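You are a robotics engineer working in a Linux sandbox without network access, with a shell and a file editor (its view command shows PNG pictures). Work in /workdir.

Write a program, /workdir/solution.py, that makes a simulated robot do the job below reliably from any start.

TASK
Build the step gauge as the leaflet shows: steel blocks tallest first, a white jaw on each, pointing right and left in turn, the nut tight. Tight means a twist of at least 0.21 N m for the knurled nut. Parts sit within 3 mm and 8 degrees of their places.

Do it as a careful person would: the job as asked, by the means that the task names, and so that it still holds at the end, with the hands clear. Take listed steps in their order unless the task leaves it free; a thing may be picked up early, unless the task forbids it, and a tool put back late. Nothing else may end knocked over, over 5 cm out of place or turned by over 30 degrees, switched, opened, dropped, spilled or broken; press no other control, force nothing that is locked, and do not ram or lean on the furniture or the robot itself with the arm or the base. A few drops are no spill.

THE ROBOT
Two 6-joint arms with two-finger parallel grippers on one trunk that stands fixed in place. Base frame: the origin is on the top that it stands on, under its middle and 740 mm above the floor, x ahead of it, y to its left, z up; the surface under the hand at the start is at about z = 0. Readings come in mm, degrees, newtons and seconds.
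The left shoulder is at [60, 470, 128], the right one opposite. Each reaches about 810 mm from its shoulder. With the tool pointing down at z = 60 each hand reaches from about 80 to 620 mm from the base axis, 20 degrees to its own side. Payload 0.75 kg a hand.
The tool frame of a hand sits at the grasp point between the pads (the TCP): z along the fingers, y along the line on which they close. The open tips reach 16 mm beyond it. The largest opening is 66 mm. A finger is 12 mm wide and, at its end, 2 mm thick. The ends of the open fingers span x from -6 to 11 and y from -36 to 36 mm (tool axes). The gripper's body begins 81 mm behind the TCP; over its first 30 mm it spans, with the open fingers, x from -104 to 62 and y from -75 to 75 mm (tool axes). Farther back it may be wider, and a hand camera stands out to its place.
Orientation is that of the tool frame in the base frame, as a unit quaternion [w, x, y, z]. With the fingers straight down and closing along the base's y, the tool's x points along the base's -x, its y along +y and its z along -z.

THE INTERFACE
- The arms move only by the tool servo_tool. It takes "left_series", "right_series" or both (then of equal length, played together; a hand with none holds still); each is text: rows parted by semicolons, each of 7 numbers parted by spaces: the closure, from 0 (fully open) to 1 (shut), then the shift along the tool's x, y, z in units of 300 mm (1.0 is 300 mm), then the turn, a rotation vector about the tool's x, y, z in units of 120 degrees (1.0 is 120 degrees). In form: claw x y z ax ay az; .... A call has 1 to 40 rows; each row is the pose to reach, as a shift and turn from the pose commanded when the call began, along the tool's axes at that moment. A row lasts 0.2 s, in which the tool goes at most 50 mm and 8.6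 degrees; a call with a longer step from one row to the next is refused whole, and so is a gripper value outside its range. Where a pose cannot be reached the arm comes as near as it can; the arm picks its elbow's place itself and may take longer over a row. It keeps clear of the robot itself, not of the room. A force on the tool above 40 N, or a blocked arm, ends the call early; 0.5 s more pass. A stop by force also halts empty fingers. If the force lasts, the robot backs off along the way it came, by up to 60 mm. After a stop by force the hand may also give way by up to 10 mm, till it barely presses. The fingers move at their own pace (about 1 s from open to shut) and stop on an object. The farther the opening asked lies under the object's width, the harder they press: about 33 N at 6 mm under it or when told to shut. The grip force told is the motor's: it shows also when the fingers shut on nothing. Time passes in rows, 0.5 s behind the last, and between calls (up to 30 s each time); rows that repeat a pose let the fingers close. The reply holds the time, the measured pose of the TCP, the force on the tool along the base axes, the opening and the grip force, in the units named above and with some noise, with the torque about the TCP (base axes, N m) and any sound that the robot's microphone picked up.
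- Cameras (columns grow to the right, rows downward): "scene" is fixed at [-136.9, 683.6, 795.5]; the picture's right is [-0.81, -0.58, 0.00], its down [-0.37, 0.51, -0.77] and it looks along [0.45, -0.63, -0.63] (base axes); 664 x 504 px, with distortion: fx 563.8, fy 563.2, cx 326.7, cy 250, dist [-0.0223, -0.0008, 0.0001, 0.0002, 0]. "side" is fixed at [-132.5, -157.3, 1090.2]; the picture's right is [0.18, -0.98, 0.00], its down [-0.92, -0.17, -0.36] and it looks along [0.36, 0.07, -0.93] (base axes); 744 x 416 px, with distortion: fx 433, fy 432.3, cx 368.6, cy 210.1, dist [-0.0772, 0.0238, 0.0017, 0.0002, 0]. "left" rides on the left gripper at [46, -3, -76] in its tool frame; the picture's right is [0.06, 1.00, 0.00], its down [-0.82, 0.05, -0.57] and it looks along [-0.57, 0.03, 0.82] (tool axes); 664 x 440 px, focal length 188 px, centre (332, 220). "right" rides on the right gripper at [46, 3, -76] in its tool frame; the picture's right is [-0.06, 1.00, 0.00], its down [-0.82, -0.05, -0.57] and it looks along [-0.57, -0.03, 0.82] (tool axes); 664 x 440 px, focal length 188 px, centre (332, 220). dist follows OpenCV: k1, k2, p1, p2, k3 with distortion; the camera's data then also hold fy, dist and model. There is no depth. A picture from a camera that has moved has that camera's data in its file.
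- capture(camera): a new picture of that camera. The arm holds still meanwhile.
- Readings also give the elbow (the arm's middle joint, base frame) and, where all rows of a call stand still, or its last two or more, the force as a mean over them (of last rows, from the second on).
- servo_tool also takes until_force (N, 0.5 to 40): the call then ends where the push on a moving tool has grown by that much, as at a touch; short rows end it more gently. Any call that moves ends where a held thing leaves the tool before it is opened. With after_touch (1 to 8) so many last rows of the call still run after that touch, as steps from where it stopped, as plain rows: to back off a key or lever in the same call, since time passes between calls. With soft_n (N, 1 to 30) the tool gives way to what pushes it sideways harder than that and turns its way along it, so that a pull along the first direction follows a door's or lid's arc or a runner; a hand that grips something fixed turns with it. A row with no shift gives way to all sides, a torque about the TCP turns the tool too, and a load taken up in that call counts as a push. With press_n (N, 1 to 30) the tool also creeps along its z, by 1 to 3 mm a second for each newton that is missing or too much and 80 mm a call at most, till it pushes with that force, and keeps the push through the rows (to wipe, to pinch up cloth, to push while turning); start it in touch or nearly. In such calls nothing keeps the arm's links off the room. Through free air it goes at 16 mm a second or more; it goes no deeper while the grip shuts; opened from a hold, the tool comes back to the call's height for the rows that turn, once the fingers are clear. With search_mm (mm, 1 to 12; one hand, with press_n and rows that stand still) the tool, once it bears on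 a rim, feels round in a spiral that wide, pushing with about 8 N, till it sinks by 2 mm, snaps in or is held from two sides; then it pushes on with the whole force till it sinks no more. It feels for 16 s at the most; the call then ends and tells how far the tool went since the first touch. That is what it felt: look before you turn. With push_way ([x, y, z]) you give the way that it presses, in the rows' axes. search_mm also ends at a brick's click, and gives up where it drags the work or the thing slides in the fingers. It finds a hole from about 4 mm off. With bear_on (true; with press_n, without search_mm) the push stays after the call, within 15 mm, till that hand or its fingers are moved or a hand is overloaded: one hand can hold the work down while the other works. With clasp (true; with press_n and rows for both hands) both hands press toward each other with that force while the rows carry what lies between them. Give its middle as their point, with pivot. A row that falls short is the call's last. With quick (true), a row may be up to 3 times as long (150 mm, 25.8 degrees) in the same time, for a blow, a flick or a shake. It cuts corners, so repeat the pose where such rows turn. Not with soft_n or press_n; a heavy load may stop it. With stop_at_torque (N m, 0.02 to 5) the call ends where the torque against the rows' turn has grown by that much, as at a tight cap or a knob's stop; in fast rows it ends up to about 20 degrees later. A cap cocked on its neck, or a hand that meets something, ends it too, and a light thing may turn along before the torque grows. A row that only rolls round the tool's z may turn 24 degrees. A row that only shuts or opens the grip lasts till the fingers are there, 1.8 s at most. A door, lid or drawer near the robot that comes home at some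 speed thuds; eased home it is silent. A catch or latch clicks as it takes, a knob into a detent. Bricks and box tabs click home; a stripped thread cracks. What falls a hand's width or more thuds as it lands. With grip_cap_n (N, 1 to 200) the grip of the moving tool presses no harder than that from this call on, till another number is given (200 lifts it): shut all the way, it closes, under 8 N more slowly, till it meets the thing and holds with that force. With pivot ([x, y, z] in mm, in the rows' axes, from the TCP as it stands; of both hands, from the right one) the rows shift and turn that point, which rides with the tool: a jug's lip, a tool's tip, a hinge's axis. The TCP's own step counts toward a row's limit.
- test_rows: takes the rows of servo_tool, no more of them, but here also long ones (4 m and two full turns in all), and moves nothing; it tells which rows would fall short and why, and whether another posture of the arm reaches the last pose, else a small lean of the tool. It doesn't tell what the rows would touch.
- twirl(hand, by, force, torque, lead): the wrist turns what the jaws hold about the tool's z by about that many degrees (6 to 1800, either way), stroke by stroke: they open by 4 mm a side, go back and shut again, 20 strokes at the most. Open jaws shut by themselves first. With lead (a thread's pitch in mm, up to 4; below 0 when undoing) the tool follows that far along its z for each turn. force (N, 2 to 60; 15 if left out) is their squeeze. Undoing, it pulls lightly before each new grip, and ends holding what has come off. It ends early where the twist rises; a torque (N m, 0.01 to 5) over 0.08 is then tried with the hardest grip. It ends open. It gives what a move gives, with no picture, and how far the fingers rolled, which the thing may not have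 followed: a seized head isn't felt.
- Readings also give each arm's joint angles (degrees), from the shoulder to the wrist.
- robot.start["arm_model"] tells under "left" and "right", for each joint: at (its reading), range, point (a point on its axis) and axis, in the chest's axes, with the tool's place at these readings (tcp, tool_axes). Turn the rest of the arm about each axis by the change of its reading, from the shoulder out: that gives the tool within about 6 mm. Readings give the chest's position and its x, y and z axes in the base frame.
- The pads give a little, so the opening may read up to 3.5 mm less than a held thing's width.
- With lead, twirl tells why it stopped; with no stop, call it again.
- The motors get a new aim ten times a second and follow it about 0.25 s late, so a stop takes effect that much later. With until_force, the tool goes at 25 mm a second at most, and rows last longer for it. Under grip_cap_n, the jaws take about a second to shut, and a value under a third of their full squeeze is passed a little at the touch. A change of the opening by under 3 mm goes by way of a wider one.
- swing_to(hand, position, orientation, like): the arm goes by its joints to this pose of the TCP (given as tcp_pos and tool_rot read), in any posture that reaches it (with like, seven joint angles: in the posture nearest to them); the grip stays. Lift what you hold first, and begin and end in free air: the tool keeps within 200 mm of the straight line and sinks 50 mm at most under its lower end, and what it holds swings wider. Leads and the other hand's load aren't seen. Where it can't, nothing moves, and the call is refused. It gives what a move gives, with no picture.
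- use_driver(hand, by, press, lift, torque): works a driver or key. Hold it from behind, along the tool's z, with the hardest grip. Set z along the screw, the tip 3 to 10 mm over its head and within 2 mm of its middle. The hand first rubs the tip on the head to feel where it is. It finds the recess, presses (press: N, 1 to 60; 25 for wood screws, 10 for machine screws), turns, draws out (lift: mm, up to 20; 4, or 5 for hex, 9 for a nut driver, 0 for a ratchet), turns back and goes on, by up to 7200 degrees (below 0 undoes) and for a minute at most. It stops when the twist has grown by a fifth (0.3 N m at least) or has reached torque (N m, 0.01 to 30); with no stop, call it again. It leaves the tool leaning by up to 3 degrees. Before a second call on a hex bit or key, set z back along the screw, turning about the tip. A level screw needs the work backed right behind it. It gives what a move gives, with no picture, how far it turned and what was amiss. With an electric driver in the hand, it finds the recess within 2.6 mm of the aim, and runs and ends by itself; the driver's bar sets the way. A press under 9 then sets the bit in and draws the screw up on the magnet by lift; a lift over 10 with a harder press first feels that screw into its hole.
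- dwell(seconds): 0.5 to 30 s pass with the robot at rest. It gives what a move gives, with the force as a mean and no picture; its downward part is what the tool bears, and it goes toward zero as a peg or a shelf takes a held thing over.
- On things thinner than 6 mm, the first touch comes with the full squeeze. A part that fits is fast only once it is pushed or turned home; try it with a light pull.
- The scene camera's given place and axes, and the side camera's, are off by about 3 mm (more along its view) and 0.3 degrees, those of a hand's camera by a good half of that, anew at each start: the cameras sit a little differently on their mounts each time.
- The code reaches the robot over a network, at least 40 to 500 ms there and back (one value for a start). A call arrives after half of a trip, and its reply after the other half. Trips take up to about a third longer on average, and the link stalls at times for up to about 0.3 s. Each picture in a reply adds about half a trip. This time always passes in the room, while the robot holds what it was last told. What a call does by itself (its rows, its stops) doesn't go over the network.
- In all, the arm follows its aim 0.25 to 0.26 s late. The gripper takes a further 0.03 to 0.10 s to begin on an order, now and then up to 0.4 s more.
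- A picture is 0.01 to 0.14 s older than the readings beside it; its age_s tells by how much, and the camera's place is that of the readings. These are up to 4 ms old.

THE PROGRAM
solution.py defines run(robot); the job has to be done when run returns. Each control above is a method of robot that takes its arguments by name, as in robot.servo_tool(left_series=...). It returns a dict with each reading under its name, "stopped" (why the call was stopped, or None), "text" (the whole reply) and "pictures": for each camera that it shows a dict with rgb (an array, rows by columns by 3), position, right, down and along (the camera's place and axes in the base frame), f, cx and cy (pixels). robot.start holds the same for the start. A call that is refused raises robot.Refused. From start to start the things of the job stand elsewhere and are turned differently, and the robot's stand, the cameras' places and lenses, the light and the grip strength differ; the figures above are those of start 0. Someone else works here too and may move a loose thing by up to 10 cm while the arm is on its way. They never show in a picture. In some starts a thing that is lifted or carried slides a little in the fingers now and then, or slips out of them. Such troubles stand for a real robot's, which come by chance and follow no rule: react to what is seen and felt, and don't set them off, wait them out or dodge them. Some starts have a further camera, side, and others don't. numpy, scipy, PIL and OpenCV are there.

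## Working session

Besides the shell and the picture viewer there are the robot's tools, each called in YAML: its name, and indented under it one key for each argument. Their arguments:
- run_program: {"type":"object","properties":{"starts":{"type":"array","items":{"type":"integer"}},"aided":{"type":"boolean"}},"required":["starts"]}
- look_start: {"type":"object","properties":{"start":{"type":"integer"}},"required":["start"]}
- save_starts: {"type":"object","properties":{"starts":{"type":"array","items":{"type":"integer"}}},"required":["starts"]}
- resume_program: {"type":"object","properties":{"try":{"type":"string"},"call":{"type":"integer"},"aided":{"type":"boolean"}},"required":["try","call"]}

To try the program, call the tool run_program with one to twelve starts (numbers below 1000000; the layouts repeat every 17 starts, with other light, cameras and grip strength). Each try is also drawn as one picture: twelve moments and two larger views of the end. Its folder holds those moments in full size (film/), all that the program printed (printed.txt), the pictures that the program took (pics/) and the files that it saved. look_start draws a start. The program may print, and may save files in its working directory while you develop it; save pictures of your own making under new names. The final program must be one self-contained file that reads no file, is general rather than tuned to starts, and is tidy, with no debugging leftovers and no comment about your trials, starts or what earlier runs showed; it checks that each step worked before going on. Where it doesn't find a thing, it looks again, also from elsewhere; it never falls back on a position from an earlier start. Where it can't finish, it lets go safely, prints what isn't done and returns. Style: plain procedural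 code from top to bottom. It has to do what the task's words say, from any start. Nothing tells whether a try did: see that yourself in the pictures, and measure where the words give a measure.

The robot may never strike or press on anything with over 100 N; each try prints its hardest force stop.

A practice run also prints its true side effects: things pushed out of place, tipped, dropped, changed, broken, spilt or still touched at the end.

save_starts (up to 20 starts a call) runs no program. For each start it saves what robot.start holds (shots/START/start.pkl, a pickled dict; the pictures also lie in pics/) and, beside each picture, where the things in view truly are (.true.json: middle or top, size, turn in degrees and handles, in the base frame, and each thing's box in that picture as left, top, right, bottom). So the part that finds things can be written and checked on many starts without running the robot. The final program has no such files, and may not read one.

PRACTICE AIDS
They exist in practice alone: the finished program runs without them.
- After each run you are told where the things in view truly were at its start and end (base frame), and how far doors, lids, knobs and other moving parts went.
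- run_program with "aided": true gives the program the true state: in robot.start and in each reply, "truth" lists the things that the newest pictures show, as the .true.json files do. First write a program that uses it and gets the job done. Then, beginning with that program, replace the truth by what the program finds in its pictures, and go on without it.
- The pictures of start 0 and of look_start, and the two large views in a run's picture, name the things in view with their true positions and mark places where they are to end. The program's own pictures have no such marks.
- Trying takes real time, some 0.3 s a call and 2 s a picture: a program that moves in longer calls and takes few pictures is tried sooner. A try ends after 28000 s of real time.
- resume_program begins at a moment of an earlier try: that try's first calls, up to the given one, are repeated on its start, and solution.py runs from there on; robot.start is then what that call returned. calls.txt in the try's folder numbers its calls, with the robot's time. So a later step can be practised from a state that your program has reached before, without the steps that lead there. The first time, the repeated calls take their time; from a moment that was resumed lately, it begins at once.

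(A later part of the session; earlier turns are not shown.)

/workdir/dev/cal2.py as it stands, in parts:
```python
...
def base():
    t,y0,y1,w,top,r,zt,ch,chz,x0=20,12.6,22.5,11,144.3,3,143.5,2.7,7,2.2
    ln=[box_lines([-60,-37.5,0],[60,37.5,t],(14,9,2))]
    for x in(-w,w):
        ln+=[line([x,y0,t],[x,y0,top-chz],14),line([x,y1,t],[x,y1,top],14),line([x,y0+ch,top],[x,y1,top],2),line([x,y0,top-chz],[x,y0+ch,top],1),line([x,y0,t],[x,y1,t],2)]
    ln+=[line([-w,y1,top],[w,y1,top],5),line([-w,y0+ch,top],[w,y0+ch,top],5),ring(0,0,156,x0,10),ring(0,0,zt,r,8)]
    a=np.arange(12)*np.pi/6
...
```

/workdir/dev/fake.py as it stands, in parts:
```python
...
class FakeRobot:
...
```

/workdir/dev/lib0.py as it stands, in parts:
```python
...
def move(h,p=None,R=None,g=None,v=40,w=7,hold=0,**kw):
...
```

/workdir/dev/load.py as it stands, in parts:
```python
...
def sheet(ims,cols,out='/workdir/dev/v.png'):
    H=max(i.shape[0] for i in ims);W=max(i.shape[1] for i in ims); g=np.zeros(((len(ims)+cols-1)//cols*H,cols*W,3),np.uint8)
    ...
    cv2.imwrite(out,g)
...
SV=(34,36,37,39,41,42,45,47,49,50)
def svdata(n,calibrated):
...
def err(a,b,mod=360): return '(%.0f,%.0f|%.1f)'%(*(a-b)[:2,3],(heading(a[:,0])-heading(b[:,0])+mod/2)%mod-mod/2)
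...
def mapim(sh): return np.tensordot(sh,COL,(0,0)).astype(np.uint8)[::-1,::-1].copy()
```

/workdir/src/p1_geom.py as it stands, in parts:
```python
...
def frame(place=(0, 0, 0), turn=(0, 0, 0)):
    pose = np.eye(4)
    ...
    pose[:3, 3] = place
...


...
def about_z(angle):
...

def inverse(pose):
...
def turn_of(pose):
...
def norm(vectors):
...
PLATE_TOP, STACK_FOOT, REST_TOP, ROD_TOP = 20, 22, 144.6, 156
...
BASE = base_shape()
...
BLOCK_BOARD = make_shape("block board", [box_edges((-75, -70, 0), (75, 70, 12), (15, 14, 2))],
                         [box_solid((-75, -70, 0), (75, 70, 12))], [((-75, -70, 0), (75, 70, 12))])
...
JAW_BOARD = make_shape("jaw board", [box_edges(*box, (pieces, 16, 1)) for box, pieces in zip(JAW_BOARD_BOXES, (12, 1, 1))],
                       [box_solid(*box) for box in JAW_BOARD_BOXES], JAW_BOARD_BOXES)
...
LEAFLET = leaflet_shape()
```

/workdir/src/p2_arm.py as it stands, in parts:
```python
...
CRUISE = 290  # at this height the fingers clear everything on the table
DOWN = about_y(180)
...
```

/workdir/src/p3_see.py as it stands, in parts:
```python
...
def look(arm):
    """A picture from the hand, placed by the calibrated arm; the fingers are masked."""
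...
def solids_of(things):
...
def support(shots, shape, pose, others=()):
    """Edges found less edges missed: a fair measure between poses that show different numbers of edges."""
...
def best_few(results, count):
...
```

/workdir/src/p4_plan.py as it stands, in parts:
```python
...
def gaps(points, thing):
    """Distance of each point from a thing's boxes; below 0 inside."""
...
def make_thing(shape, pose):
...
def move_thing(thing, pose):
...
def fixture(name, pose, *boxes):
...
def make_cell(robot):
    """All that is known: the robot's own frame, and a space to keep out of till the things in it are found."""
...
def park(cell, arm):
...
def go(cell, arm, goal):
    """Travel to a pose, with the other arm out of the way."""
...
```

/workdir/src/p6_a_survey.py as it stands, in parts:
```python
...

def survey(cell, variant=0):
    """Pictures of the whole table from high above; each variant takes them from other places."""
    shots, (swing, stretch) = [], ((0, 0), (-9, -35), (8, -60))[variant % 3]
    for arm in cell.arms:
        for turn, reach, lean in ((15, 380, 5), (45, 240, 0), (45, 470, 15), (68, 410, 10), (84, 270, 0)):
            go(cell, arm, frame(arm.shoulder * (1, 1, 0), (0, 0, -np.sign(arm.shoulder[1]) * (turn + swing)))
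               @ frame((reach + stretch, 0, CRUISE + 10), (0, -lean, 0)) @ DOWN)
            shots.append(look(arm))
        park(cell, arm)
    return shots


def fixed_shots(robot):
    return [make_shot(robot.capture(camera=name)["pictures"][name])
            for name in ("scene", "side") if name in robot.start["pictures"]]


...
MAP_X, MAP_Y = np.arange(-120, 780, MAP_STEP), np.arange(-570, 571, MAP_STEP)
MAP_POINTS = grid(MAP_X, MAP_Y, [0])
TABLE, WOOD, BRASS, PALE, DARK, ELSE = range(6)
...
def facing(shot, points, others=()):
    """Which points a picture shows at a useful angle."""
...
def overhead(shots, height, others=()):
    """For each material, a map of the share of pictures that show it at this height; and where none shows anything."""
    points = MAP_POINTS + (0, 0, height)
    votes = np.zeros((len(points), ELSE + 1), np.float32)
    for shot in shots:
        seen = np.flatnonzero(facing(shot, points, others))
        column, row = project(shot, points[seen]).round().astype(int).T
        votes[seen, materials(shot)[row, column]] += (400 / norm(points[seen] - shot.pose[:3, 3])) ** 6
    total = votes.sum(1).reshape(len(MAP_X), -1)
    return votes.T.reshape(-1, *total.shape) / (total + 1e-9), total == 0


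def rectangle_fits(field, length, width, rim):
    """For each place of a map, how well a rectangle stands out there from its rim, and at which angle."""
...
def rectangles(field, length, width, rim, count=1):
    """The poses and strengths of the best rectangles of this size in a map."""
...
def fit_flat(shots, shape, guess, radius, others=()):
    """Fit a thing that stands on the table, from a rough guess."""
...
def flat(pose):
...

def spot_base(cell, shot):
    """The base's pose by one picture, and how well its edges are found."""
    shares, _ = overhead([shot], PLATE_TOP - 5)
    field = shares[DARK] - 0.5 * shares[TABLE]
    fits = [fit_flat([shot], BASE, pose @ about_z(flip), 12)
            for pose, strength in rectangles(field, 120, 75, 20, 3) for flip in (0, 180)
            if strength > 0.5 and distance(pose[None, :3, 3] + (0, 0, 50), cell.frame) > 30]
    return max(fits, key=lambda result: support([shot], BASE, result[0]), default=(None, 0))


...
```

View /workdir/dev/v.png

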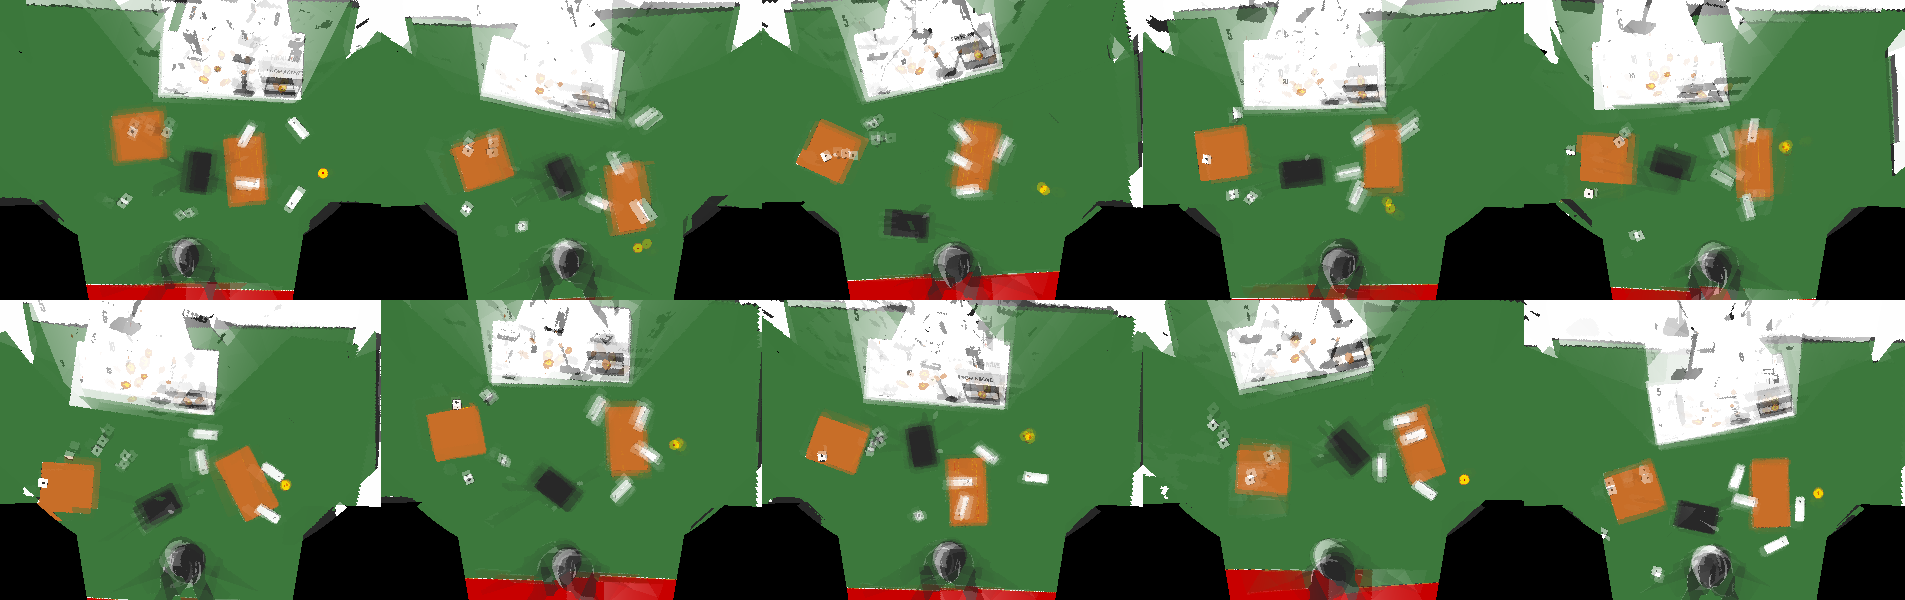

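```bash
cd /workdir && python3 - <<'E'
p='src/p6_a_survey.py'; s=open(p).read()
a=s.index('def survey('); b=s.index('def fixed_shots')
s=s[:a]+'''def survey(cell, variant=0):
    """Pictures of the whole table from high above; each variant takes them from other places."""
    shots, (swing, stretch) = [], ((0, 0), (-9, -35), (8, -60))[variant % 3]
    for arm in cell.arms:
        inward = -np.sign(arm.shoulder[1])
        for turn, reach, lean, roll in ((10, 290, 0, 90), (25, 420, 10, 0), (48, 470, 15, 0), (70, 410, 10, 0),
                                        (50, 260, 0, 0), (92, 290, 0, -90)):
            go(cell, arm, frame(arm.shoulder * (1, 1, 0), (0, 0, inward * (turn + swing)))
               @ frame((reach + stretch, 0, CRUISE + 10), (0, -lean, 0)) @ about_z(inward * roll) @ DOWN)
            shots.append(look(arm))
        park(cell, arm)
    return shots


'''+s[b:]
s=s[:s.index('def spot_base')]+'''def clear_of(things, margin):
    """A map that is true farther than the margin from the things."""
    return np.all([gaps(MAP_POINTS, thing) > margin for thing in things], 0).reshape(len(MAP_X), -1)


def find_leaflet(cell, shots):
    shares = overhead(shots, 0)
    pose, _ = rectangles(shares[PALE] - shares[TABLE] - shares[WOOD], 420, 193, 30)[0]
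    pose = pose if pose[:3, 1] @ pose[:3, 3] > 0 else pose @ about_z(180)
    cell.leaflet = make_thing(LEAFLET, pose)


def find_base(cell, shots):
    """Find the dark plate in the hands' pictures, then its edges in the fixed cameras' too; False if it isn't seen."""
    shares = overhead(shots, PLATE_TOP - 5)
    field = (shares[DARK] - 0.5 * shares[TABLE]) * clear_of(cell.frame + [cell.leaflet], 15)
    guess, strength = rectangles(field, 120, 75, 25)[0]
    near = sorted(shots, key=lambda shot: norm(shot.pose[:3, 3] - guess[:3, 3]))[:4]
    views = fixed_shots(cell.robot) + near
    ways = [[fit_flat([view], BASE, guess @ about_z(flip), 30) for view in views] for flip in (0, 180)]
    fits = max(ways, key=lambda way: sum(support([view], BASE, pose) for view, (pose, _) in zip(views, way)))
    log('base %.2f'%strength,[round(sum(support([view], BASE, pose) for view, (pose, _) in zip(views, way))) for way in ways],np.array([f[1] for f in fits])) #DEV
    good = [pose for pose, score in fits if score > 0.55]
    if strength < 0.6 or len(good) < 2:
        return False
    moves = [inverse(good[0]) @ pose for pose in good]
    middle = frame(np.median([move[:3, 3] for move in moves], 0), np.median([turn_of(move) for move in moves], 0))
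    cell.base = make_thing(BASE, flat(good[0] @ middle))
    return True


def find_boards(cell, shots):
    shares = overhead(shots, 10)
    field = (shares[WOOD] - shares[TABLE]) * clear_of(cell.frame + [cell.leaflet], 0)
    cell.boards = []
    for shape in (JAW_BOARD, BLOCK_BOARD):
        pose, strength = rectangles(field, *2 * shape.high[:2], 15)[0]
        if strength > 0.9:
            guesses = [pose, pose @ about_z(90)] if shape is BLOCK_BOARD else [pose]
            pose, score = best_few([fit_flat(shots_of(shots, pose[:3, 3]), shape, guess, 8) for guess in guesses], 1)[0]
            log(shape.name,'%.2f %.2f'%(strength,score)) #DEV
            cell.boards.append(make_thing(shape, flat(pose)))


def shots_of(shots, point, count=3):
    """The nearest pictures that show a point."""
    showing = [shot for shot in shots if facing(shot, np.array([point]))[0]]
    return sorted(showing, key=lambda shot: norm(shot.pose[:3, 3] - point))[:count]


def spot_parts(cell, shots):
    """Pale and brass patches that are the size of a part: their kinds and places, the clearest first."""
    others, spots = solids_of([cell.leaflet, cell.base] + cell.built), []
    free = clear_of(cell.frame + [cell.leaflet], 6) & (MAP_X < 620)[:, None]
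    maps = {height: overhead(shots, height, others) * free for height in (9, 19, 30, 41)}
    for kind, material, size, heights, least in (("jaw", PALE, (62, 18), (9, 19), 0.62), ("nut", BRASS, (18, 18), (9, 19, 30), 0.3),
                                                 ("block", PALE, (18, 18), (9, 19, 30, 41), 0.25)):
        fits = [rectangle_fits(maps[height][material], *size, 12) for height in heights]
        response, angles = (np.array(column) for column in zip(*fits))
        level, response = response.argmax(0), response.max(0)
        for spot in spots:
            response[gaps(MAP_POINTS, spot) < 9] = 0
        while response.max() > least:
            k = response.argmax()
            spot = fixture(kind, frame(MAP_POINTS[k], (0, 0, angles[level[k], k])),
                           ((-size[0] / 2 - 4, -13, 0), (size[0] / 2 + 4, 13, 44)))
            spot.top, spot.strength = heights[level[k]], response[k]
            response[gaps(MAP_POINTS, spot) < 9] = 0
            spots.append(spot)
    return spots
'''
s=s.replace('''    """For each material, a map of the share of pictures that show it at this height; and where none shows anything."""''','''    """For each material, a map of the share of pictures that show it at this height; near ones count most."""''')
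s=s.replace("/ (total + 1e-9), total == 0","/ (total + 1e-9)")
open(p,'w').write(s)
E
cat > dev/d2.py <<'E'
exec(open('/workdir/dev/load.py').read()); exec(open('/workdir/dev/fake.py').read())
def log(*a): print('    ',*a)
cell=make_cell(FakeRobot(0)); ims=[]
for n in SV:
    D=svdata(n,False); t0=time.time()
    fixed_shots=lambda r:D['fixed']
    find_leaflet(cell,D['survey']); ok=find_base(cell,D['survey']); t1=time.time()
    print(n,ok,'base',err(cell.base.pose,D['pose']('base')),'%.1fs'%(t1-t0))
    D=svdata(n,True); S=D['survey']+D['cal']; cell.base=make_thing(BASE,D['base'])
    find_leaflet(cell,S); p,sc=fit_flat(D['survey'],LEAFLET,cell.leaflet.pose,14); print('  leaf',err(cell.leaflet.pose,D['pose']('leaf')),err(p,D['pose']('leaf')),'%.2f'%sc); move_thing(cell.leaflet,flat(p))
    find_boards(cell,S); print('  boards',[err(b.pose,D['pose'](b.shape.name),180) for b in cell.boards],'%.1fs'%(time.time()-t1)); t1=time.time()
    sp=spot_parts(cell,S); o=[]
    P=[t for t in D['truth'] if t['name'].endswith(('block','jaw','nut'))]
    for s in sp:
        t=min(P,key=lambda t:norm(s.middle[:2]-t['centre'][:2])); d=norm(s.middle[:2]-t['centre'][:2])
        o.append('%s %.2f %s%.0f'%(s.shape.name,s.strength,'' if t['name'].endswith(s.shape.name) and d<15 else '!!'+t['name'][:9]+str(s.middle[:2].round()),d))
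    print('  ',len(sp),' | '.join(o),'%.1fs'%(time.time()-t1))
    ims.append(mapim(overhead(S,19)))
sheet(ims,5)
E
OMP_NUM_THREADS=1 python3 dev/d2.py
```

```text
     base 1.23 [197, 381] [0.77 0.69 0.77 0.85 0.72 0.72]
34 True base (10,4|-0.2) 5.0s
  leaf (0,-2|-1.0) (-1,-1|-0.8) 0.84
     jaw board 1.68 0.67
     block board 1.72 0.86
  boards ['(-2,-4|-0.1)', '(-1,0|-0.7)'] 6.8s
   59 jaw 0.87 5 | jaw 0.78 6 | jaw 0.74 8 | jaw 0.67 4 | jaw 0.66 !!ceramic j[-111. -369.]287 | nut 0.78 6 | block 0.90 !!ceramic j[-111. -561.]369 | block 0.79 5 | block 0.77 2 | block 0.76 !!twenty-fo[-69. 372.]285 | block 0.76 3 | block 0.74 1 | block 0.72 !!knurled n[ 132. -567.]201 | block 0.68 !!eighteen [612. 564.]465 | block 0.66 !!ceramic j[ 603. -564.]328 | block 0.65 !!twenty-fo[132. 567.]368 | block 0.63 !!ceramic j[ 453. -132.]107 | block 0.61 !!twenty-fo[270. 564.]381 | block 0.61 !!ceramic j[ 453. -108.]119 | block 0.57 !!ceramic j[453. -84.]135 | block 0.56 !!thirty mi[456. -42.]147 | block 0.54 !!twenty-fo[-45. 339.]246 | block 0.53 !!twenty-fo[156. 543.]343 | block 0.51 !!thirty mi[459.  78.]92 | block 0.51 !!twelve mi[45. 39.]87 | block 0.51 !!knurled n[ 162. -561.]181 | block 0.50 !!thirty mi[456.   9.]111 | block 0.50 !!thirty mi[459.  54.]94 | block 0.49 !!thirty mi[456. -15.]127 | block 0.48 !!twenty-fo[237. 564.]372 | block 0.48 !!knurled n[ 189. -564.]173 | block 0.46 !!ceramic j[ 450. -198.]95 | block 0.45 !!ceramic j[ 450. -162.]95 | block 0.43 !!knurled n[ 258. -564.]163 | block 0.43 !!twelve mi[45. 15.]81 | block 0.43 !!twenty-fo[210. 564.]368 | block 0.40 !!ceramic j[ 450. -231.]107 | block 0.39 !!ceramic j[ -84. -339.]257 | block 0.38 !!twelve mi[135.  21.]19 | block 0.38 !!knurled n[ 177. -522.]139 | block 0.37 !!twenty-fo[177. 564.]364 | block 0.37 !!ceramic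 j[ 492. -342.]114 | block 0.37 !!knurled n[ 222. -564.]165 | block 0.35 !!ceramic j[ 447. -270.]87 | block 0.32 !!twenty-fo[-84. 336.]278 | block 0.32 !!ceramic j[ -15. -351.]190 | block 0.32 !!twenty-fo[-24. 321.]219 | block 0.31 !!ceramic j[-114. -414.]300 | block 0.31 !!ceramic j[ 447. -297.]74 | block 0.30 !!twenty-fo[-96. 399.]323 | block 0.29 !!ceramic j[ 576. -342.]198 | block 0.29 !!ceramic j[ 453. -330.]74 | block 0.29 !!ceramic j[ -39. -369.]217 | block 0.29 !!ceramic j[ -63. -381.]243 | block 0.29 !!twenty-fo[210. 540.]344 | block 0.27 !!ceramic j[ 516. -345.]138 | block 0.26 !!thirty mi[390.  72.]23 | block 0.25 !!twelve mi[-111. -183.]302 | block 0.25 !!ceramic j[ 225. -300.]58 12.5s
     base 1.05 [222, 116] [0.77 0.77 0.6  0.42 0.49 0.44]
36 True base (0,-1|-0.3) 4.5s
  leaf (0,-3|1.0) (-2,-1|-0.5) 0.72
     jaw board 1.63 0.75
     block board 1.67 0.81
  boards ['(-4,-2|-0.9)', '(-1,-2|-0.1)'] 7.3s
   65 jaw 0.84 5 | jaw 0.79 7 | jaw 0.72 11 | jaw 0.70 10 | nut 0.74 8 | block 0.80 !!knurled n[-114. -345.]182 | block 0.79 4 | block 0.79 3 | block 0.77 !!twenty-fo[150. 564.]255 | block 0.74 !!knurled n[ -96. -561.]354 | block 0.73 1 | block 0.70 3 | block 0.70 !!knurled n[-114. -384.]209 | block 0.67 !!ceramic j[ 132. -567.]329 | block 0.65 !!thirty mi[432. 108.]169 | block 0.64 !!ceramic j[ 603. -564.]385 | block 0.64 !!ceramic j[ 216. -564.]337 | block 0.63 !!thirty mi[426.  78.]190 | block 0.62 !!twenty-fo[195. 564.]261 | block 0.61 !!thirty mi[420.  48.]213 | block 0.57 !!twelve mi[45. 18.]138 | block 0.56 !!ceramic j[ 387. -117.]121 | block 0.54 !!ceramic j[ 156. -561.]324 | block 0.54 !!ceramic j[399. -57.]165 | block 0.53 !!ceramic j[411.   0.]213 | block 0.53 !!ceramic j[393. -87.]144 | block 0.53 !!ceramic j[405. -27.]190 | block 0.49 !!ceramic j[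 579. -564.]373 | block 0.48 !!thirty mi[438. 135.]153 | block 0.47 !!thirty mi[417.  24.]234 | block 0.46 !!thirty mi[441. 159.]140 | block 0.45 !!ceramic j[ 174. -513.]278 | block 0.45 !!ceramic j[ 546. -519.]318 | block 0.44 !!thirty mi[447. 183.]133 | block 0.43 !!ceramic j[ 381. -144.]95 | block 0.43 !!ceramic j[ 612. -519.]353 | block 0.43 !!twenty-fo[-111.  381.]262 | block 0.41 !!ceramic j[ 192. -561.]329 | block 0.41 !!thirty mi[453. 207.]130 | block 0.37 !!twenty-fo[126. 564.]255 | block 0.37 !!eighteen [276. 564.]263 | block 0.36 !!thirty mi[459. 237.]132 | block 0.36 !!ceramic j[ 192. -534.]302 | block 0.34 !!thirty mi[543. 264.]217 | block 0.34 !!eighteen [612. 564.]384 | block 0.34 !!twelve mi[45. 51.]108 | block 0.34 !!ceramic j[ 465. -174.]91 | block 0.34 !!twelve mi[18. 69.]108 | block 0.34 !!twenty-fo[-111.  408.]271 | block 0.33 !!ceramic j[ 570. -540.]347 | block 0.33 !!twenty-fo[-108.  330.]250 | block 0.33 !!ceramic j[ 438. -168.]79 | block 0.32 !!ceramic j[45. -6.]148 | block 0.32 !!thirty mi[603. 249.]276 | block 0.30 !!ceramic j[ 537. -189.]145 | block 0.29 !!ceramic j[ 537. -495.]292 | block 0.29 !!ceramic j[ 495. -180.]111 | block 0.28 !!twenty-fo[-108.  354.]253 | block 0.28 !!twenty-fo[222. 564.]268 | block 0.28 !!twenty-fo[-84. 318.]225 | block 0.28 !!ceramic j[ 165. -540.]304 | block 0.28 !!eighteen [252. 561.]266 | block 0.27 !!knurled n[-120. -408.]231 | block 0.26 !!knurled n[-114. -162.]155 | block 0.25 !!knurled n[-114.  -12.]258 13.6s
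     base 1.21 [93, 249] [0.81 0.71 0.45 0.7  0.69 0.  ]
37 True base (-1,-2|1.8) 4.2s
  leaf (6,1|0.0) (3,-2|-0.2) 0.80
     jaw board 1.48 0.72
     block board 1.77 0.93
  boards ['(2,-1|-0.4)', '(5,-1|-0.3)'] 6.3s
   61 jaw 0.80 2 | jaw 0.75 3 | jaw 0.71 4 | jaw 0.70 2 | jaw 0.66 !!knurled n[ 261. -564.]294 | jaw 0.66 !!knurled n[ -93. -315.]299 | jaw 0.64 !!knurled n[-111. -336.]320 | jaw 0.63 !!ceramic j[ 600. -528.]466 | nut 0.78 2 | block 0.79 !!knurled n[-114. -387.]336 | block 0.78 !!knurled n[-114. -564.]428 | block 0.77 2 | block 0.75 2 | block 0.74 !!knurled n[ 426. -564.]364 | block 0.74 !!knurled n[ 333. -564.]316 | block 0.72 6 | block 0.71 6 | block 0.71 !!knurled n[ 393. -564.]345 | block 0.70 !!knurled n[ 369. -564.]332 | block 0.69 !!knurled n[ 309. -564.]307 | block 0.67 !!ceramic j[531. -51.]156 | block 0.66 !!knurled n[ 495. -564.]410 | block 0.65 !!knurled n[ 603. -564.]493 | block 0.64 !!knurled n[ 450. -564.]379 | block 0.63 !!ceramic j[ 549. -156.]214 | block 0.62 !!knurled n[ 189. -483.]207 | block 0.62 !!ceramic j[516.  39.]156 | block 0.62 !!knurled n[ -48. -561.]380 | block 0.61 !!knurled n[ 150. -564.]293 | block 0.61 !!ceramic j[510.  75.]170 | block 0.61 !!knurled n[ 552. -564.]452 | block 0.60 !!knurled n[ 522. -564.]430 | block 0.60 !!ceramic j[45. 18.]173 | block 0.58 !!ceramic j[537. -81.]169 | block 0.58 !!ceramic j[525. -24.]149 | block 0.58 !!knurled n[ -87. -564.]409 | block 0.57 !!knurled n[ 579. -564.]474 | block 0.57 !!twelve mi[498. 144.]118 | block 0.55 !!twelve mi[504. 111.]148 | block 0.55 !!ceramic j[ 543. -120.]190 | block 0.54 !!ceramic j[522.   6.]150 | block 0.53 !!ceramic j[ 567. -486.]412 | block 0.50 !!ceramic j[ 612. -489.]443 | block 0.50 !!twelve mi[483. 231.]62 | block 0.48 !!knurled n[ 174. -513.]239 | block 0.48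 !!knurled n[ -78. -348.]290 | block 0.46 !!knurled n[ -84. -375.]304 | block 0.43 !!twelve mi[495. 168.]99 | block 0.41 !!twelve mi[612. 282.]197 | block 0.39 !!ceramic j[-3. 69.]239 | block 0.38 !!knurled n[ 204. -504.]228 | block 0.37 !!knurled n[ 174. -564.]289 | block 0.37 !!knurled n[ 198. -564.]288 | block 0.37 !!twelve mi[489. 207.]73 | block 0.37 !!knurled n[ 159. -540.]268 | block 0.36 !!knurled n[ 219. -528.]253 | block 0.35 !!knurled n[ -24. -564.]367 | block 0.35 !!ceramic j[-114.   21.]327 | block 0.33 !!twenty-fo[-108.  564.]465 | block 0.33 !!ceramic j[-54. -84.]261 | block 0.28 !!twelve mi[579. 276.]163 12.1s
     base 1.28 [210, 118] [0.53 0.55 0.47 0.71 0.76 0.8 ]
39 True base (-3,-10|0.2) 4.2s
  leaf (4,6|2.0) (2,4|-0.0) 0.77
     jaw board 1.68 0.71
     block board 1.73 0.85
  boards ['(3,3|0.2)', '(-1,5|0.7)'] 6.0s
   70 jaw 0.84 3 | jaw 0.83 !!ceramic j[ 336. -564.]360 | jaw 0.81 4 | jaw 0.76 6 | jaw 0.69 !!ceramic j[ 585. -564.]407 | jaw 0.69 4 | jaw 0.67 !!ceramic j[ 291. -564.]369 | jaw 0.67 !!ceramic j[ 384. -564.]356 | jaw 0.64 !!ceramic j[ 498. -564.]373 | jaw 0.64 !!ceramic j[ 435. -564.]359 | jaw 0.62 !!knurled n[ 156. -564.]415 | jaw 0.62 !!knurled n[ -87. -300.]284 | nut 0.81 4 | block 0.77 7 | block 0.77 !!ceramic j[ 612. -534.]396 | block 0.76 6 | block 0.73 4 | block 0.71 8 | block 0.70 !!knurled n[ -21. -306.]234 | block 0.68 !!knurled n[-114. -399.]366 | block 0.66 !!thirty mi[444. 141.]163 | block 0.65 !!ceramic j[ 612. -501.]369 | block 0.61 !!ceramic j[ 597. -477.]341 | block 0.61 !!ceramic j[45. 24.]163 | block 0.61 !!ceramic j[ 609. -450.]328 | block 0.60 !!ceramic j[ 585. -456.]317 | block 0.54 !!thirty mi[444. 165.]139 | block 0.54 !!thirty mi[444. 195.]109 | block 0.52 !!thirty mi[444. 219.]86 | block 0.51 !!thirty mi[609. 291.]175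 | block 0.51 !!knurled n[ 174. -513.]365 | block 0.50 !!ceramic j[441. -66.]75 | block 0.50 !!thirty mi[537. 297.]103 | block 0.48 !!knurled n[-111. -375.]348 | block 0.47 !!thirty mi[444. 249.]56 | block 0.46 !!knurled n[ 186. -486.]339 | block 0.45 !!ceramic j[444.  -9.]102 | block 0.40 !!ceramic j[ 444. -117.]89 | block 0.40 !!knurled n[ 159. -540.]391 | block 0.39 !!thirty mi[561. 297.]127 | block 0.38 !!knurled n[ -84. -369.]323 | block 0.38 !!ceramic j[ 225. -489.]325 | block 0.37 !!knurled n[-114. -351.]335 | block 0.37 !!knurled n[-114. -327.]321 | block 0.37 !!ceramic j[ 243. -564.]384 | block 0.37 !!ceramic j[ 201. -564.]402 | block 0.37 !!ceramic j[ 240. -510.]336 | block 0.37 !!ceramic j[ 258. -534.]351 | block 0.37 !!knurled n[ -63. -336.]286 | block 0.36 !!ceramic j[444.  15.]118 | block 0.35 !!ceramic j[441. -42.]82 | block 0.34 !!ceramic j[444. -93.]80 | block 0.34 !!knurled n[ -39. -330.]264 | block 0.33 !!ceramic j[444.  42.]140 | block 0.33 !!thirty mi[444. 273.]33 | block 0.33 !!knurled n[ 189. -447.]300 | block 0.32 !!ceramic j[444.  66.]160 | block 0.32 !!thirty mi[513. 297.]79 | block 0.32 !!ceramic j[45. 48.]175 | block 0.31 !!thirty mi[585. 291.]152 | block 0.31 !!twelve mi[180. 249.]19 | block 0.30 !!ceramic j[48.  0.]150 | block 0.29 !!ceramic j[444.  90.]182 | block 0.29 !!eighteen [306. 432.]43 | block 0.28 !!twelve mi[219. 276.]29 | block 0.27 !!ceramic j[-60.  72.]278 | block 0.27 !!knurled n[-120. -423.]387 | block 0.27 !!knurled n[ 174. -429.]281 | block 0.25 !!ceramic j[ 507. -150.]132 | block 0.25 !!thirty mi[414. 303.]20 13.3s
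     base 1.05 [232, 148] [0.8  0.68 0.79 0.54 0.61 0.71]
41 True base (6,2|-2.6) 3.8s
  leaf (-1,6|1.0) (-5,2|-0.4) 0.84
     jaw board 1.68 0.79
     block board 1.76 0.88
  boards ['(-4,-1|0.2)', '(-4,-0|0.5)'] 6.1s
   60 jaw 0.85 !!knurled n[ 294. -564.]337 | jaw 0.84 7 | jaw 0.78 !!knurled n[ 588. -564.]409 | jaw 0.75 5 | jaw 0.73 6 | jaw 0.73 !!knurled n[ 339. -564.]332 | jaw 0.70 9 | jaw 0.65 !!knurled n[ 249. -564.]347 | jaw 0.63 !!knurled n[ 156. -564.]384 | jaw 0.62 !!ceramic j[ -90. -312.]334 | nut 0.73 4 | block 0.80 4 | block 0.78 6 | block 0.77 8 | block 0.77 5 | block 0.73 !!knurled n[ 429. -564.]342 | block 0.71 !!knurled n[ 405. -564.]337 | block 0.71 !!twelve mi[-114.  315.]194 | block 0.69 !!knurled n[ 537. -564.]382 | block 0.69 !!knurled n[ 612. -525.]394 | block 0.68 !!knurled n[ 510. -564.]369 | block 0.68 !!knurled n[ 486. -564.]359 | block 0.66 !!knurled n[ 453. -564.]348 | block 0.65 !!ceramic j[-114. -399.]409 | block 0.61 !!knurled n[ 573. -489.]341 | block 0.58 !!knurled n[ 612. -495.]372 | block 0.58 !!ceramic j[-111. -375.]391 | block 0.55 !!knurled n[ 174. -513.]331 | block 0.53 !!thirty mi[429. 180.]134 | block 0.52 !!knurled n[ 192. -492.]304 | block 0.51 !!ceramic j[450. -39.]93 | block 0.51 !!thirty mi[423. 303.]78 | block 0.50 !!thirty mi[429. 225.]102 | block 0.50 !!ceramic j[45. 36.]196 | block 0.48 !!thirty mi[426. 264.]82 | block 0.48 !!ceramic j[45. 12.]179 | block 0.46 !!knurled n[ 159. -540.]362 | block 0.41 !!knurled n[ 201. -561.]361 | block 0.40 !!ceramic j[ -93. -564.]528 | block 0.40 !!thirty mi[420. 327.]84 | block 0.40 !!knurled n[ 225. -537.]329 | block 0.39 !!ceramic j[447. -15.]92 | block 0.39 !!knurled n[ 210. -513.]313 | block 0.39 !!ceramic j[-114. -351.]377 | block 0.38 !!ceramic j[534. -69.]152 | block 0.37 !!ceramic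 j[570. -66.]187 | block 0.37 !!ceramic j[504. -72.]124 | block 0.36 !!ceramic j[609. -63.]225 | block 0.35 !!ceramic j[156. -90.]28 | block 0.35 !!knurled n[ 588. -513.]369 | block 0.34 !!ceramic j[444.  33.]110 | block 0.34 !!ceramic j[447.   9.]100 | block 0.31 !!ceramic j[ -90. -348.]357 | block 0.31 !!twelve mi[-114.   63.]252 | block 0.30 !!ceramic j[441.  57.]124 | block 0.27 !!twelve mi[ 75. 213.]29 | block 0.26 !!eighteen [291. 411.]26 | block 0.25 !!twelve mi[-114.  402.]241 | block 0.25 !!ceramic j[198. -90.]30 | block 0.25 !!twelve mi[12. 69.]179 15.0s
     base 1.10 [143, 213] [0.78 0.67 0.54 0.   0.52 0.79]
42 True base (0,4|0.2) 3.7s
  leaf (3,-1|-2.0) (4,-7|-0.3) 0.80
     jaw board 1.75 0.82
     block board 1.60 0.91
  boards ['(0,-2|-0.2)', '(1,-1|-0.3)'] 5.9s
   72 jaw 0.85 !!knurled n[ 318. -564.]293 | jaw 0.79 5 | jaw 0.78 3 | jaw 0.77 4 | jaw 0.72 3 | jaw 0.65 !!knurled n[ 273. -564.]281 | jaw 0.64 !!knurled n[ 156. -564.]285 | jaw 0.63 !!ceramic j[ 588. -564.]452 | nut 0.79 1 | block 0.86 2 | block 0.78 3 | block 0.76 2 | block 0.74 4 | block 0.72 !!ceramic j[-108. -315.]260 | block 0.72 !!thirty mi[612. 453.]339 | block 0.71 !!ceramic j[ 609. -504.]429 | block 0.67 !!eighteen [612. 507.]359 | block 0.66 !!knurled n[ 516. -564.]403 | block 0.66 !!knurled n[ 486. -564.]382 | block 0.65 !!eighteen [612. 543.]376 | block 0.65 !!ceramic j[ 567. -474.]378 | block 0.64 !!knurled n[ 453. -564.]360 | block 0.64 !!knurled n[ 399. -561.]326 | block 0.64 !!ceramic j[ 543. -564.]421 | block 0.64 !!knurled n[ 423. -564.]342 | block 0.63 !!knurled n[ 375. -564.]316 | block 0.63 !!eighteen [612. 480.]348 | block 0.60 !!ceramic j[-114. -399.]301 | block 0.59 !!ceramic j[-108. -360.]277 | block 0.56 !!ceramic j[ -84. -315.]237 | block 0.51 !!knurled n[ 174. -513.]231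 | block 0.51 !!ceramic j[ 609. -468.]409 | block 0.49 !!ceramic j[246. -54.]50 | block 0.49 !!ceramic j[-111.   54.]384 | block 0.47 !!thirty mi[450. 303.]124 | block 0.46 !!eighteen [588. 453.]316 | block 0.45 !!thirty mi[453. 336.]142 | block 0.45 !!thirty mi[441. 174.]139 | block 0.45 !!thirty mi[438. 135.]164 | block 0.45 !!thirty mi[444. 219.]119 | block 0.45 !!thirty mi[447. 255.]114 | block 0.45 !!knurled n[ 228. -561.]274 | block 0.45 !!ceramic j[429.  18.]88 | block 0.44 !!ceramic j[432.  54.]119 | block 0.44 !!ceramic j[435.  96.]159 | block 0.44 !!knurled n[ 201. -561.]275 | block 0.42 !!ceramic j[426. -27.]56 | block 0.39 !!eighteen [612. 567.]389 | block 0.39 !!twenty-fo[-96. 306.]320 | block 0.37 !!ceramic j[ 588. -495.]407 | block 0.37 !!knurled n[ 216. -498.]211 | block 0.37 !!ceramic j[-114.  -45.]318 | block 0.36 !!twenty-fo[-72. 312.]296 | block 0.36 !!knurled n[ 189. -468.]184 | block 0.36 !!twenty-fo[-114.  330.]330 | block 0.36 !!knurled n[ 240. -528.]242 | block 0.35 !!knurled n[ 156. -540.]262 | block 0.35 !!twelve mi[-111.   90.]404 | block 0.35 !!ceramic j[423. -54.]48 | block 0.34 !!twenty-fo[-90. 330.]307 | block 0.33 !!twenty-fo[-93. 369.]302 | block 0.32 !!thirty mi[447. 279.]115 | block 0.29 !!ceramic j[-114.  -69.]305 | block 0.29 !!ceramic j[-114. -564.]414 | block 0.28 !!twenty-fo[195. 489.]75 | block 0.28 !!twenty-fo[-114.  390.]320 | block 0.27 !!ceramic j[366.  -6.]46 | block 0.26 !!ceramic j[-114.  -21.]333 | block 0.26 !!ceramic j[-111.   21.]360 | block 0.26 !!ceramic j[162.  27.]148 | block 0.25 !!twenty-fo[-60. 372.]268 | block 0.25 !!thirty mi[513. 348.]200 12.1s
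     base 1.26 [353, 174] [0.81 0.69 0.75 0.77 0.68 0.78]
45 True base (-2,6|-1.6) 3.4s
  leaf (3,0|2.0) (-1,-7|-0.2) 0.82
     jaw board 1.58 0.76
     block board 1.75 0.85
  boards ['(-2,-3|-0.8)', '(-0,-3|-0.3)'] 5.0s
   83 jaw 0.78 4 | jaw 0.77 2 | jaw 0.73 2 | jaw 0.68 !!knurled n[ 246. -561.]260 | jaw 0.67 5 | jaw 0.67 !!ceramic j[ -84. -408.]389 | jaw 0.62 !!knurled n[ 156. -564.]307 | nut 0.80 5 | block 0.85 !!knurled n[ 612. -501.]326 | block 0.83 !!knurled n[ 609. -564.]363 | block 0.78 1 | block 0.77 !!twenty-fo[-114.  405.]371 | block 0.77 !!knurled n[ 348. -564.]245 | block 0.75 5 | block 0.75 !!knurled n[ 396. -564.]251 | block 0.74 !!ceramic j[ -15. -333.]288 | block 0.74 !!twenty-fo[-96. 378.]348 | block 0.74 6 | block 0.72 2 | block 0.70 !!knurled n[ 324. -564.]246 | block 0.69 !!knurled n[ 300. -564.]248 | block 0.66 !!thirty mi[612. 252.]127 | block 0.65 !!knurled n[ 372. -564.]247 | block 0.65 !!knurled n[ 573. -477.]281 | block 0.63 !!knurled n[ 444. -564.]266 | block 0.63 !!knurled n[ 543. -564.]318 | block 0.62 !!knurled n[ 501. -564.]293 | block 0.61 !!knurled n[ 420. -564.]257 | block 0.61 !!knurled n[ 471. -564.]277 | block 0.60 !!thirty mi[516. 228.]40 | block 0.60 !!ceramic j[ -39. -330.]306 | block 0.60 !!ceramic j[-114. -318.]364 | block 0.59 !!thirty mi[516. 162.]96 | block 0.58 !!ceramic j[516. -57.]72 | block 0.57 !!thirty mi[516. 138.]119 | block 0.56 !!thirty mi[516. 204.]58 | block 0.55 !!ceramic j[ 516. -168.]103 | block 0.54 !!thirty mi[516. 114.]142 | block 0.53 !!knurled n[ 612. -474.]312 | block 0.53 !!knurled n[ 174. -513.]256 | block 0.52 !!ceramic j[516.  30.]131 | block 0.51 !!knurled n[ 570. -564.]335 | block 0.51 !!thirty mi[516.  90.]166 | block 0.51 !!ceramic j[516.  66.]163 | block 0.50 !!ceramic j[ 516. -102.]71 | block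 0.50 !!twenty-fo[-75. 348.]322 | block 0.49 !!knurled n[ 186. -474.]219 | block 0.49 !!ceramic j[ 516. -129.]83 | block 0.49 !!ceramic j[ -48. -384.]346 | block 0.49 !!ceramic j[-111. -384.]396 | block 0.49 !!knurled n[ 201. -561.]280 | block 0.46 !!ceramic j[-114. -360.]385 | block 0.45 !!ceramic j[ -33. -360.]319 | block 0.44 !!ceramic j[ -87. -384.]377 | block 0.43 !!ceramic j[423. -96.]29 | block 0.43 !!ceramic j[45. 21.]243 | block 0.42 !!thirty mi[588. 252.]103 | block 0.40 !!ceramic j[-114.  -57.]340 | block 0.40 !!twenty-fo[-30. 354.]278 | block 0.40 !!ceramic j[516.  -3.]104 | block 0.40 !!ceramic j[414. -48.]48 | block 0.39 !!ceramic j[ -90. -324.]346 | block 0.39 !!ceramic j[ -63. -327.]324 | block 0.39 !!ceramic j[-114.  -96.]331 | block 0.38 !!ceramic j[516. -27.]87 | block 0.38 !!knurled n[ 156. -540.]288 | block 0.38 !!ceramic j[-99. -12.]342 | block 0.36 !!ceramic j[ -57. -357.]336 | block 0.35 !!knurled n[ 246. -537.]238 | block 0.35 !!knurled n[ 231. -516.]226 | block 0.35 !!ceramic j[12. 69.]300 | block 0.35 !!knurled n[ 216. -498.]218 | block 0.34 !!ceramic j[-99.  15.]354 | block 0.33 !!ceramic j[   9. -333.]270 | block 0.33 !!knurled n[ -69. -564.]478 | block 0.32 !!twenty-fo[-12. 333.]258 | block 0.31 !!twelve mi[321. 189.]26 | block 0.30 !!thirty mi[564. 255.]79 | block 0.28 !!ceramic j[ -51. -102.]268 | block 0.28 !!ceramic j[36. 69.]285 | block 0.28 !!twenty-fo[ 60. 342.]188 | block 0.27 !!ceramic j[ -84. -360.]360 | block 0.26 !!twenty-fo[-111.  306.]356 12.6s
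     base 1.31 [373, 207] [0.77 0.76 0.67 0.69 0.87 0.87]
47 True base (8,1|-1.4) 3.7s
  leaf (6,5|1.0) (1,1|0.3) 0.83
     jaw board 1.61 0.73
     block board 1.74 0.89
  boards ['(1,-2|0.1)', '(-0,-0|-0.2)'] 6.6s
   75 jaw 0.86 !!ceramic j[ 330. -564.]329 | jaw 0.84 0 | jaw 0.83 2 | jaw 0.79 2 | jaw 0.75 1 | jaw 0.68 !!ceramic j[ -93. -330.]343 | jaw 0.64 !!ceramic j[ 285. -564.]319 | nut 0.74 0 | block 0.80 2 | block 0.79 2 | block 0.77 6 | block 0.76 !!knurled n[ 612. -564.]421 | block 0.73 !!knurled n[ 543. -564.]384 | block 0.73 !!ceramic j[ -30. -330.]282 | block 0.71 !!knurled n[ 393. -564.]340 | block 0.70 4 | block 0.70 !!knurled n[ 471. -564.]356 | block 0.67 !!knurled n[ 444. -564.]349 | block 0.67 !!ceramic j[-111. -405.]385 | block 0.67 !!knurled n[ 570. -564.]397 | block 0.65 !!twelve mi[-114.  309.]319 | block 0.65 !!twelve mi[-114.  420.]401 | block 0.65 !!knurled n[ 504. -561.]364 | block 0.64 !!ceramic j[ 144. -564.]330 | block 0.63 !!ceramic j[ 177. -564.]322 | block 0.63 !!knurled n[ 417. -561.]340 | block 0.62 !!knurled n[ 612. -489.]363 | block 0.55 !!thirty mi[450. 114.]144 | block 0.55 !!twelve mi[-48. 324.]285 | block 0.55 !!ceramic j[ 438. -117.]128 | block 0.54 !!ceramic j[ 177. -513.]272 | block 0.54 !!twelve mi[-114.  333.]335 | block 0.53 !!thirty mi[447.  54.]192 | block 0.52 !!ceramic j[45.  9.]118 | block 0.52 !!ceramic j[441. -78.]133 | block 0.50 !!thirty mi[447.  78.]171 | block 0.50 !!thirty mi[450. 150.]120 | block 0.49 !!ceramic j[ 186. -489.]247 | block 0.48 !!thirty mi[453. 207.]101 | block 0.48 !!ceramic j[444.  24.]185 | block 0.48 !!twelve mi[-111.  396.]380 | block 0.48 !!ceramic j[ -72. -366.]334 | block 0.47 !!twelve mi[-90. 315.]305 | block 0.47 !!thirty mi[453. 180.]108 | block 0.46 !!ceramic j[441. -51.]140 | block 0.45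 !!thirty mi[456. 249.]107 | block 0.44 !!knurled n[ 582. -465.]325 | block 0.44 !!ceramic j[ 159. -540.]303 | block 0.42 !!ceramic j[ 201. -564.]318 | block 0.42 !!twelve mi[141. 117.]25 | block 0.41 !!ceramic j[ 228. -561.]313 | block 0.41 !!twelve mi[45. 36.]101 | block 0.41 !!twelve mi[-114.  372.]364 | block 0.41 !!ceramic j[ 222. -492.]245 | block 0.40 !!ceramic j[444.   0.]169 | block 0.39 !!ceramic j[ 240. -513.]265 | block 0.39 !!ceramic j[ -87. -384.]354 | block 0.38 !!ceramic j[441. -27.]151 | block 0.38 !!ceramic j[ 255. -534.]286 | block 0.37 !!ceramic j[-114. -372.]375 | block 0.36 !!ceramic j[-90. -93.]250 | block 0.36 !!thirty mi[546. 270.]199 | block 0.36 !!ceramic j[ -51. -348.]308 | block 0.34 !!ceramic j[ 183. -540.]298 | block 0.33 !!thirty mi[612. 261.]262 | block 0.32 !!ceramic j[141.  -9.]31 | block 0.32 !!knurled n[ 612. -540.]402 | block 0.31 !!twelve mi[144.  75.]30 | block 0.30 !!twelve mi[-78. 405.]368 | block 0.29 !!twenty-fo[312. 390.]21 | block 0.27 !!twelve mi[-69. 333.]305 | block 0.26 !!twelve mi[-72. 369.]335 | block 0.26 !!thirty mi[570. 273.]223 | block 0.25 !!eighteen [324. 228.]18 | block 0.25 !!knurled n[ 588. -177.]230 12.6s
     base 1.05 [294, 182] [0.79 0.71 0.7  0.56 0.6  0.64]
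49 True base (-3,1|-0.3) 4.7s
  leaf (4,10|2.0) (2,1|-0.4) 0.75
     jaw board 1.53 0.66
     block board 1.76 0.82
  boards ['(3,-1|0.2)', '(2,-2|-0.4)'] 6.1s
   77 jaw 0.74 5 | jaw 0.73 !!twelve mi[-90. 318.]326 | jaw 0.73 7 | jaw 0.73 9 | jaw 0.69 3 | nut 0.83 2 | block 0.87 !!twelve mi[-27. 324.]267 | block 0.77 2 | block 0.76 1 | block 0.75 !!eighteen [252. 564.]261 | block 0.75 !!twelve mi[-66. 378.]323 | block 0.75 !!knurled n[-114. -420.]365 | block 0.74 !!twelve mi[-114.  423.]386 | block 0.73 1 | block 0.71 !!twelve mi[-45. 351.]293 | block 0.70 !!knurled n[ 141. -564.]195 | block 0.70 !!twelve mi[-114.  399.]375 | block 0.69 3 | block 0.69 !!eighteen [279. 564.]246 | block 0.64 !!ceramic j[-114. -288.]341 | block 0.64 !!thirty mi[45. 18.]289 | block 0.63 !!ceramic j[543. -24.]229 | block 0.62 !!twenty-fo[225. 564.]274 | block 0.62 !!knurled n[-114. -564.]399 | block 0.61 !!ceramic j[ 567. -135.]166 | block 0.60 !!thirty mi[525.  66.]268 | block 0.60 !!eighteen [612. 306.]216 | block 0.59 !!ceramic j[558. -93.]185 | block 0.58 !!knurled n[ 255. -564.]161 | block 0.57 !!knurled n[ -84. -561.]370 | block 0.56 !!twenty-fo[237. 519.]229 | block 0.54 !!ceramic j[549. -51.]210 | block 0.54 !!twenty-fo[228. 540.]252 | block 0.50 !!ceramic j[531.  36.]277 | block 0.49 !!ceramic j[-114. -318.]343 | block 0.49 !!twelve mi[-111.  375.]363 | block 0.48 !!eighteen [504. 168.]209 | block 0.48 !!ceramic j[ -42. -396.]291 | block 0.48 !!knurled n[ -54. -564.]345 | block 0.46 !!eighteen [489. 240.]141 | block 0.46 !!ceramic j[-111. -396.]356 | block 0.43 !!thirty mi[516. 102.]246 | block 0.42 !!ceramic j[ 372. -228.]36 | block 0.42 !!knurled n[ 210. -564.]166 | block 0.42 !!knurled n[ 183. -564.]175 | block 0.41 !!ceramic j[  -6. -315.]235 | block 0.41 !!ceramic j[ -42. -312.]270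 | block 0.40 !!twelve mi[-69. 351.]316 | block 0.40 !!eighteen [588. 300.]194 | block 0.39 !!twelve mi[45. 42.]273 | block 0.39 !!ceramic j[537.   6.]253 | block 0.39 !!ceramic j[ -63. -363.]301 | block 0.38 !!ceramic j[ -87. -387.]330 | block 0.38 !!thirty mi[507. 144.]227 | block 0.37 !!ceramic j[-114. -372.]352 | block 0.37 !!ceramic j[-114. -348.]347 | block 0.37 !!twelve mi[-114.  345.]357 | block 0.37 !!ceramic j[ -69. -303.]297 | block 0.37 !!eighteen [261. 540.]236 | block 0.36 !!ceramic j[ -30. -372.]272 | block 0.35 !!ceramic j[ -90. -291.]317 | block 0.35 !!eighteen [612. 564.]301 | block 0.34 !!ceramic j[ -66. -399.]315 | block 0.34 !!eighteen [588. 489.]233 | block 0.34 !!eighteen [492. 216.]162 | block 0.33 !!knurled n[-111. -540.]387 | block 0.32 !!knurled n[ 174. -516.]137 | block 0.32 !!ceramic j[  -9. -354.]246 | block 0.30 !!ceramic j[ 609. -537.]356 | block 0.30 !!ceramic j[-105.  -18.]423 | block 0.29 !!ceramic j[ 609. -564.]377 | block 0.28 !!eighteen [612. 519.]270 | block 0.28 !!twenty-fo[234. 495.]210 | block 0.28 !!ceramic j[ 588. -525.]333 | block 0.26 !!eighteen [501. 195.]184 | block 0.25 !!ceramic j[ -48. -342.]281 | block 0.25 !!eighteen [585. 462.]215 14.0s
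     base 1.37 [160, 294] [0.78 0.6  0.69 0.78 0.72 0.  ]
50 True base (-3,5|0.2) 4.8s
  leaf (5,-3|-2.0) (2,-2|-1.1) 0.81
     jaw board 1.75 0.80
     block board 1.64 0.90
  boards ['(2,-0|-0.6)', '(5,0|-0.9)'] 6.9s
   72 jaw 0.81 6 | jaw 0.80 6 | jaw 0.72 !!knurled n[ 159. -564.]253 | jaw 0.68 4 | nut 0.79 2 | block 0.82 !!thirty mi[612. 174.]365 | block 0.82 !!ceramic j[-114. -396.]263 | block 0.80 !!knurled n[ 609. -561.]480 | block 0.78 3 | block 0.78 !!twenty-fo[-87. 564.]294 | block 0.75 !!knurled n[ 612. -480.]447 | block 0.74 6 | block 0.73 !!eighteen [612. 540.]464 | block 0.73 !!twenty-fo[ 75. 345.]27 | block 0.71 8 | block 0.71 !!twelve mi[45. 21.]156 | block 0.70 !!ceramic j[-114. -303.]198 | block 0.70 !!knurled n[-114. -564.]399 | block 0.70 !!ceramic j[-114. -330.]215 | block 0.69 !!twenty-fo[-51. 564.]276 | block 0.66 !!knurled n[ 264. -564.]259 | block 0.66 6 | block 0.65 !!eighteen [612. 516.]452 | block 0.64 !!ceramic j[-114. -363.]238 | block 0.61 !!knurled n[ 612. -531.]468 | block 0.60 !!ceramic j[360.  30.]151 | block 0.57 !!ceramic j[366.   0.]138 | block 0.57 !!ceramic j[  39. -165.]26 | block 0.55 !!ceramic j[  57. -213.]26 | block 0.54 !!knurled n[ -84. -564.]376 | block 0.53 !!ceramic j[  87. -180.]40 | block 0.52 !!knurled n[ 174. -513.]200 | block 0.51 !!knurled n[ 612. -507.]458 | block 0.50 !!ceramic j[51. -3.]159 | block 0.46 !!knurled n[ 237. -564.]253 | block 0.45 !!ceramic j[354.  60.]170 | block 0.44 !!twenty-fo[-105.  357.]183 | block 0.43 !!twelve mi[-108.  291.]154 | block 0.43 !!eighteen [612. 564.]476 | block 0.43 !!twenty-fo[-102.  405.]196 | block 0.43 !!knurled n[ 204. -564.]250 | block 0.42 !!ceramic j[ 579. -228.]363 | block 0.42 !!ceramic j[ 495. -246.]299 | block 0.41 !!ceramic j[  48. -186.]3 | block 0.41 !!ceramic j[372.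 -33.]129 | block 0.40 !!knurled n[ 186. -468.]154 | block 0.39 !!thirty mi[612. 198.]363 | block 0.37 !!twelve mi[ -9. 138.]29 | block 0.36 !!knurled n[ 156. -540.]230 | block 0.36 !!ceramic j[378. -66.]128 | block 0.35 !!thirty mi[348.  93.]153 | block 0.35 !!twenty-fo[-21. 564.]264 | block 0.35 !!knurled n[ -51. -564.]352 | block 0.35 !!thirty mi[342. 123.]127 | block 0.35 !!knurled n[ 234. -531.]220 | block 0.34 !!ceramic j[  69. -162.]34 | block 0.33 !!twelve mi[-105.  315.]174 | block 0.33 !!thirty mi[336. 153.]104 | block 0.33 !!thirty mi[357. 180.]112 | block 0.32 !!twelve mi[15. 69.]100 | block 0.30 !!ceramic j[ 609. -264.]406 | block 0.30 !!twenty-fo[150. 564.]257 | block 0.29 !!knurled n[ 588. -513.]439 | block 0.29 !!ceramic j[381. -96.]133 | block 0.29 !!knurled n[ 471. -252.]281 | block 0.29 !!twenty-fo[-108.  381.]193 | block 0.28 !!knurled n[ 570. -492.]413 | block 0.27 !!twelve mi[45. 48.]133 | block 0.27 !!thirty mi[495. 207.]246 | block 0.27 !!eighteen [276. 561.]265 | block 0.26 !!ceramic j[ 396. -156.]167 | block 0.26 !!thirty mi[465. 201.]216 14.3s
```

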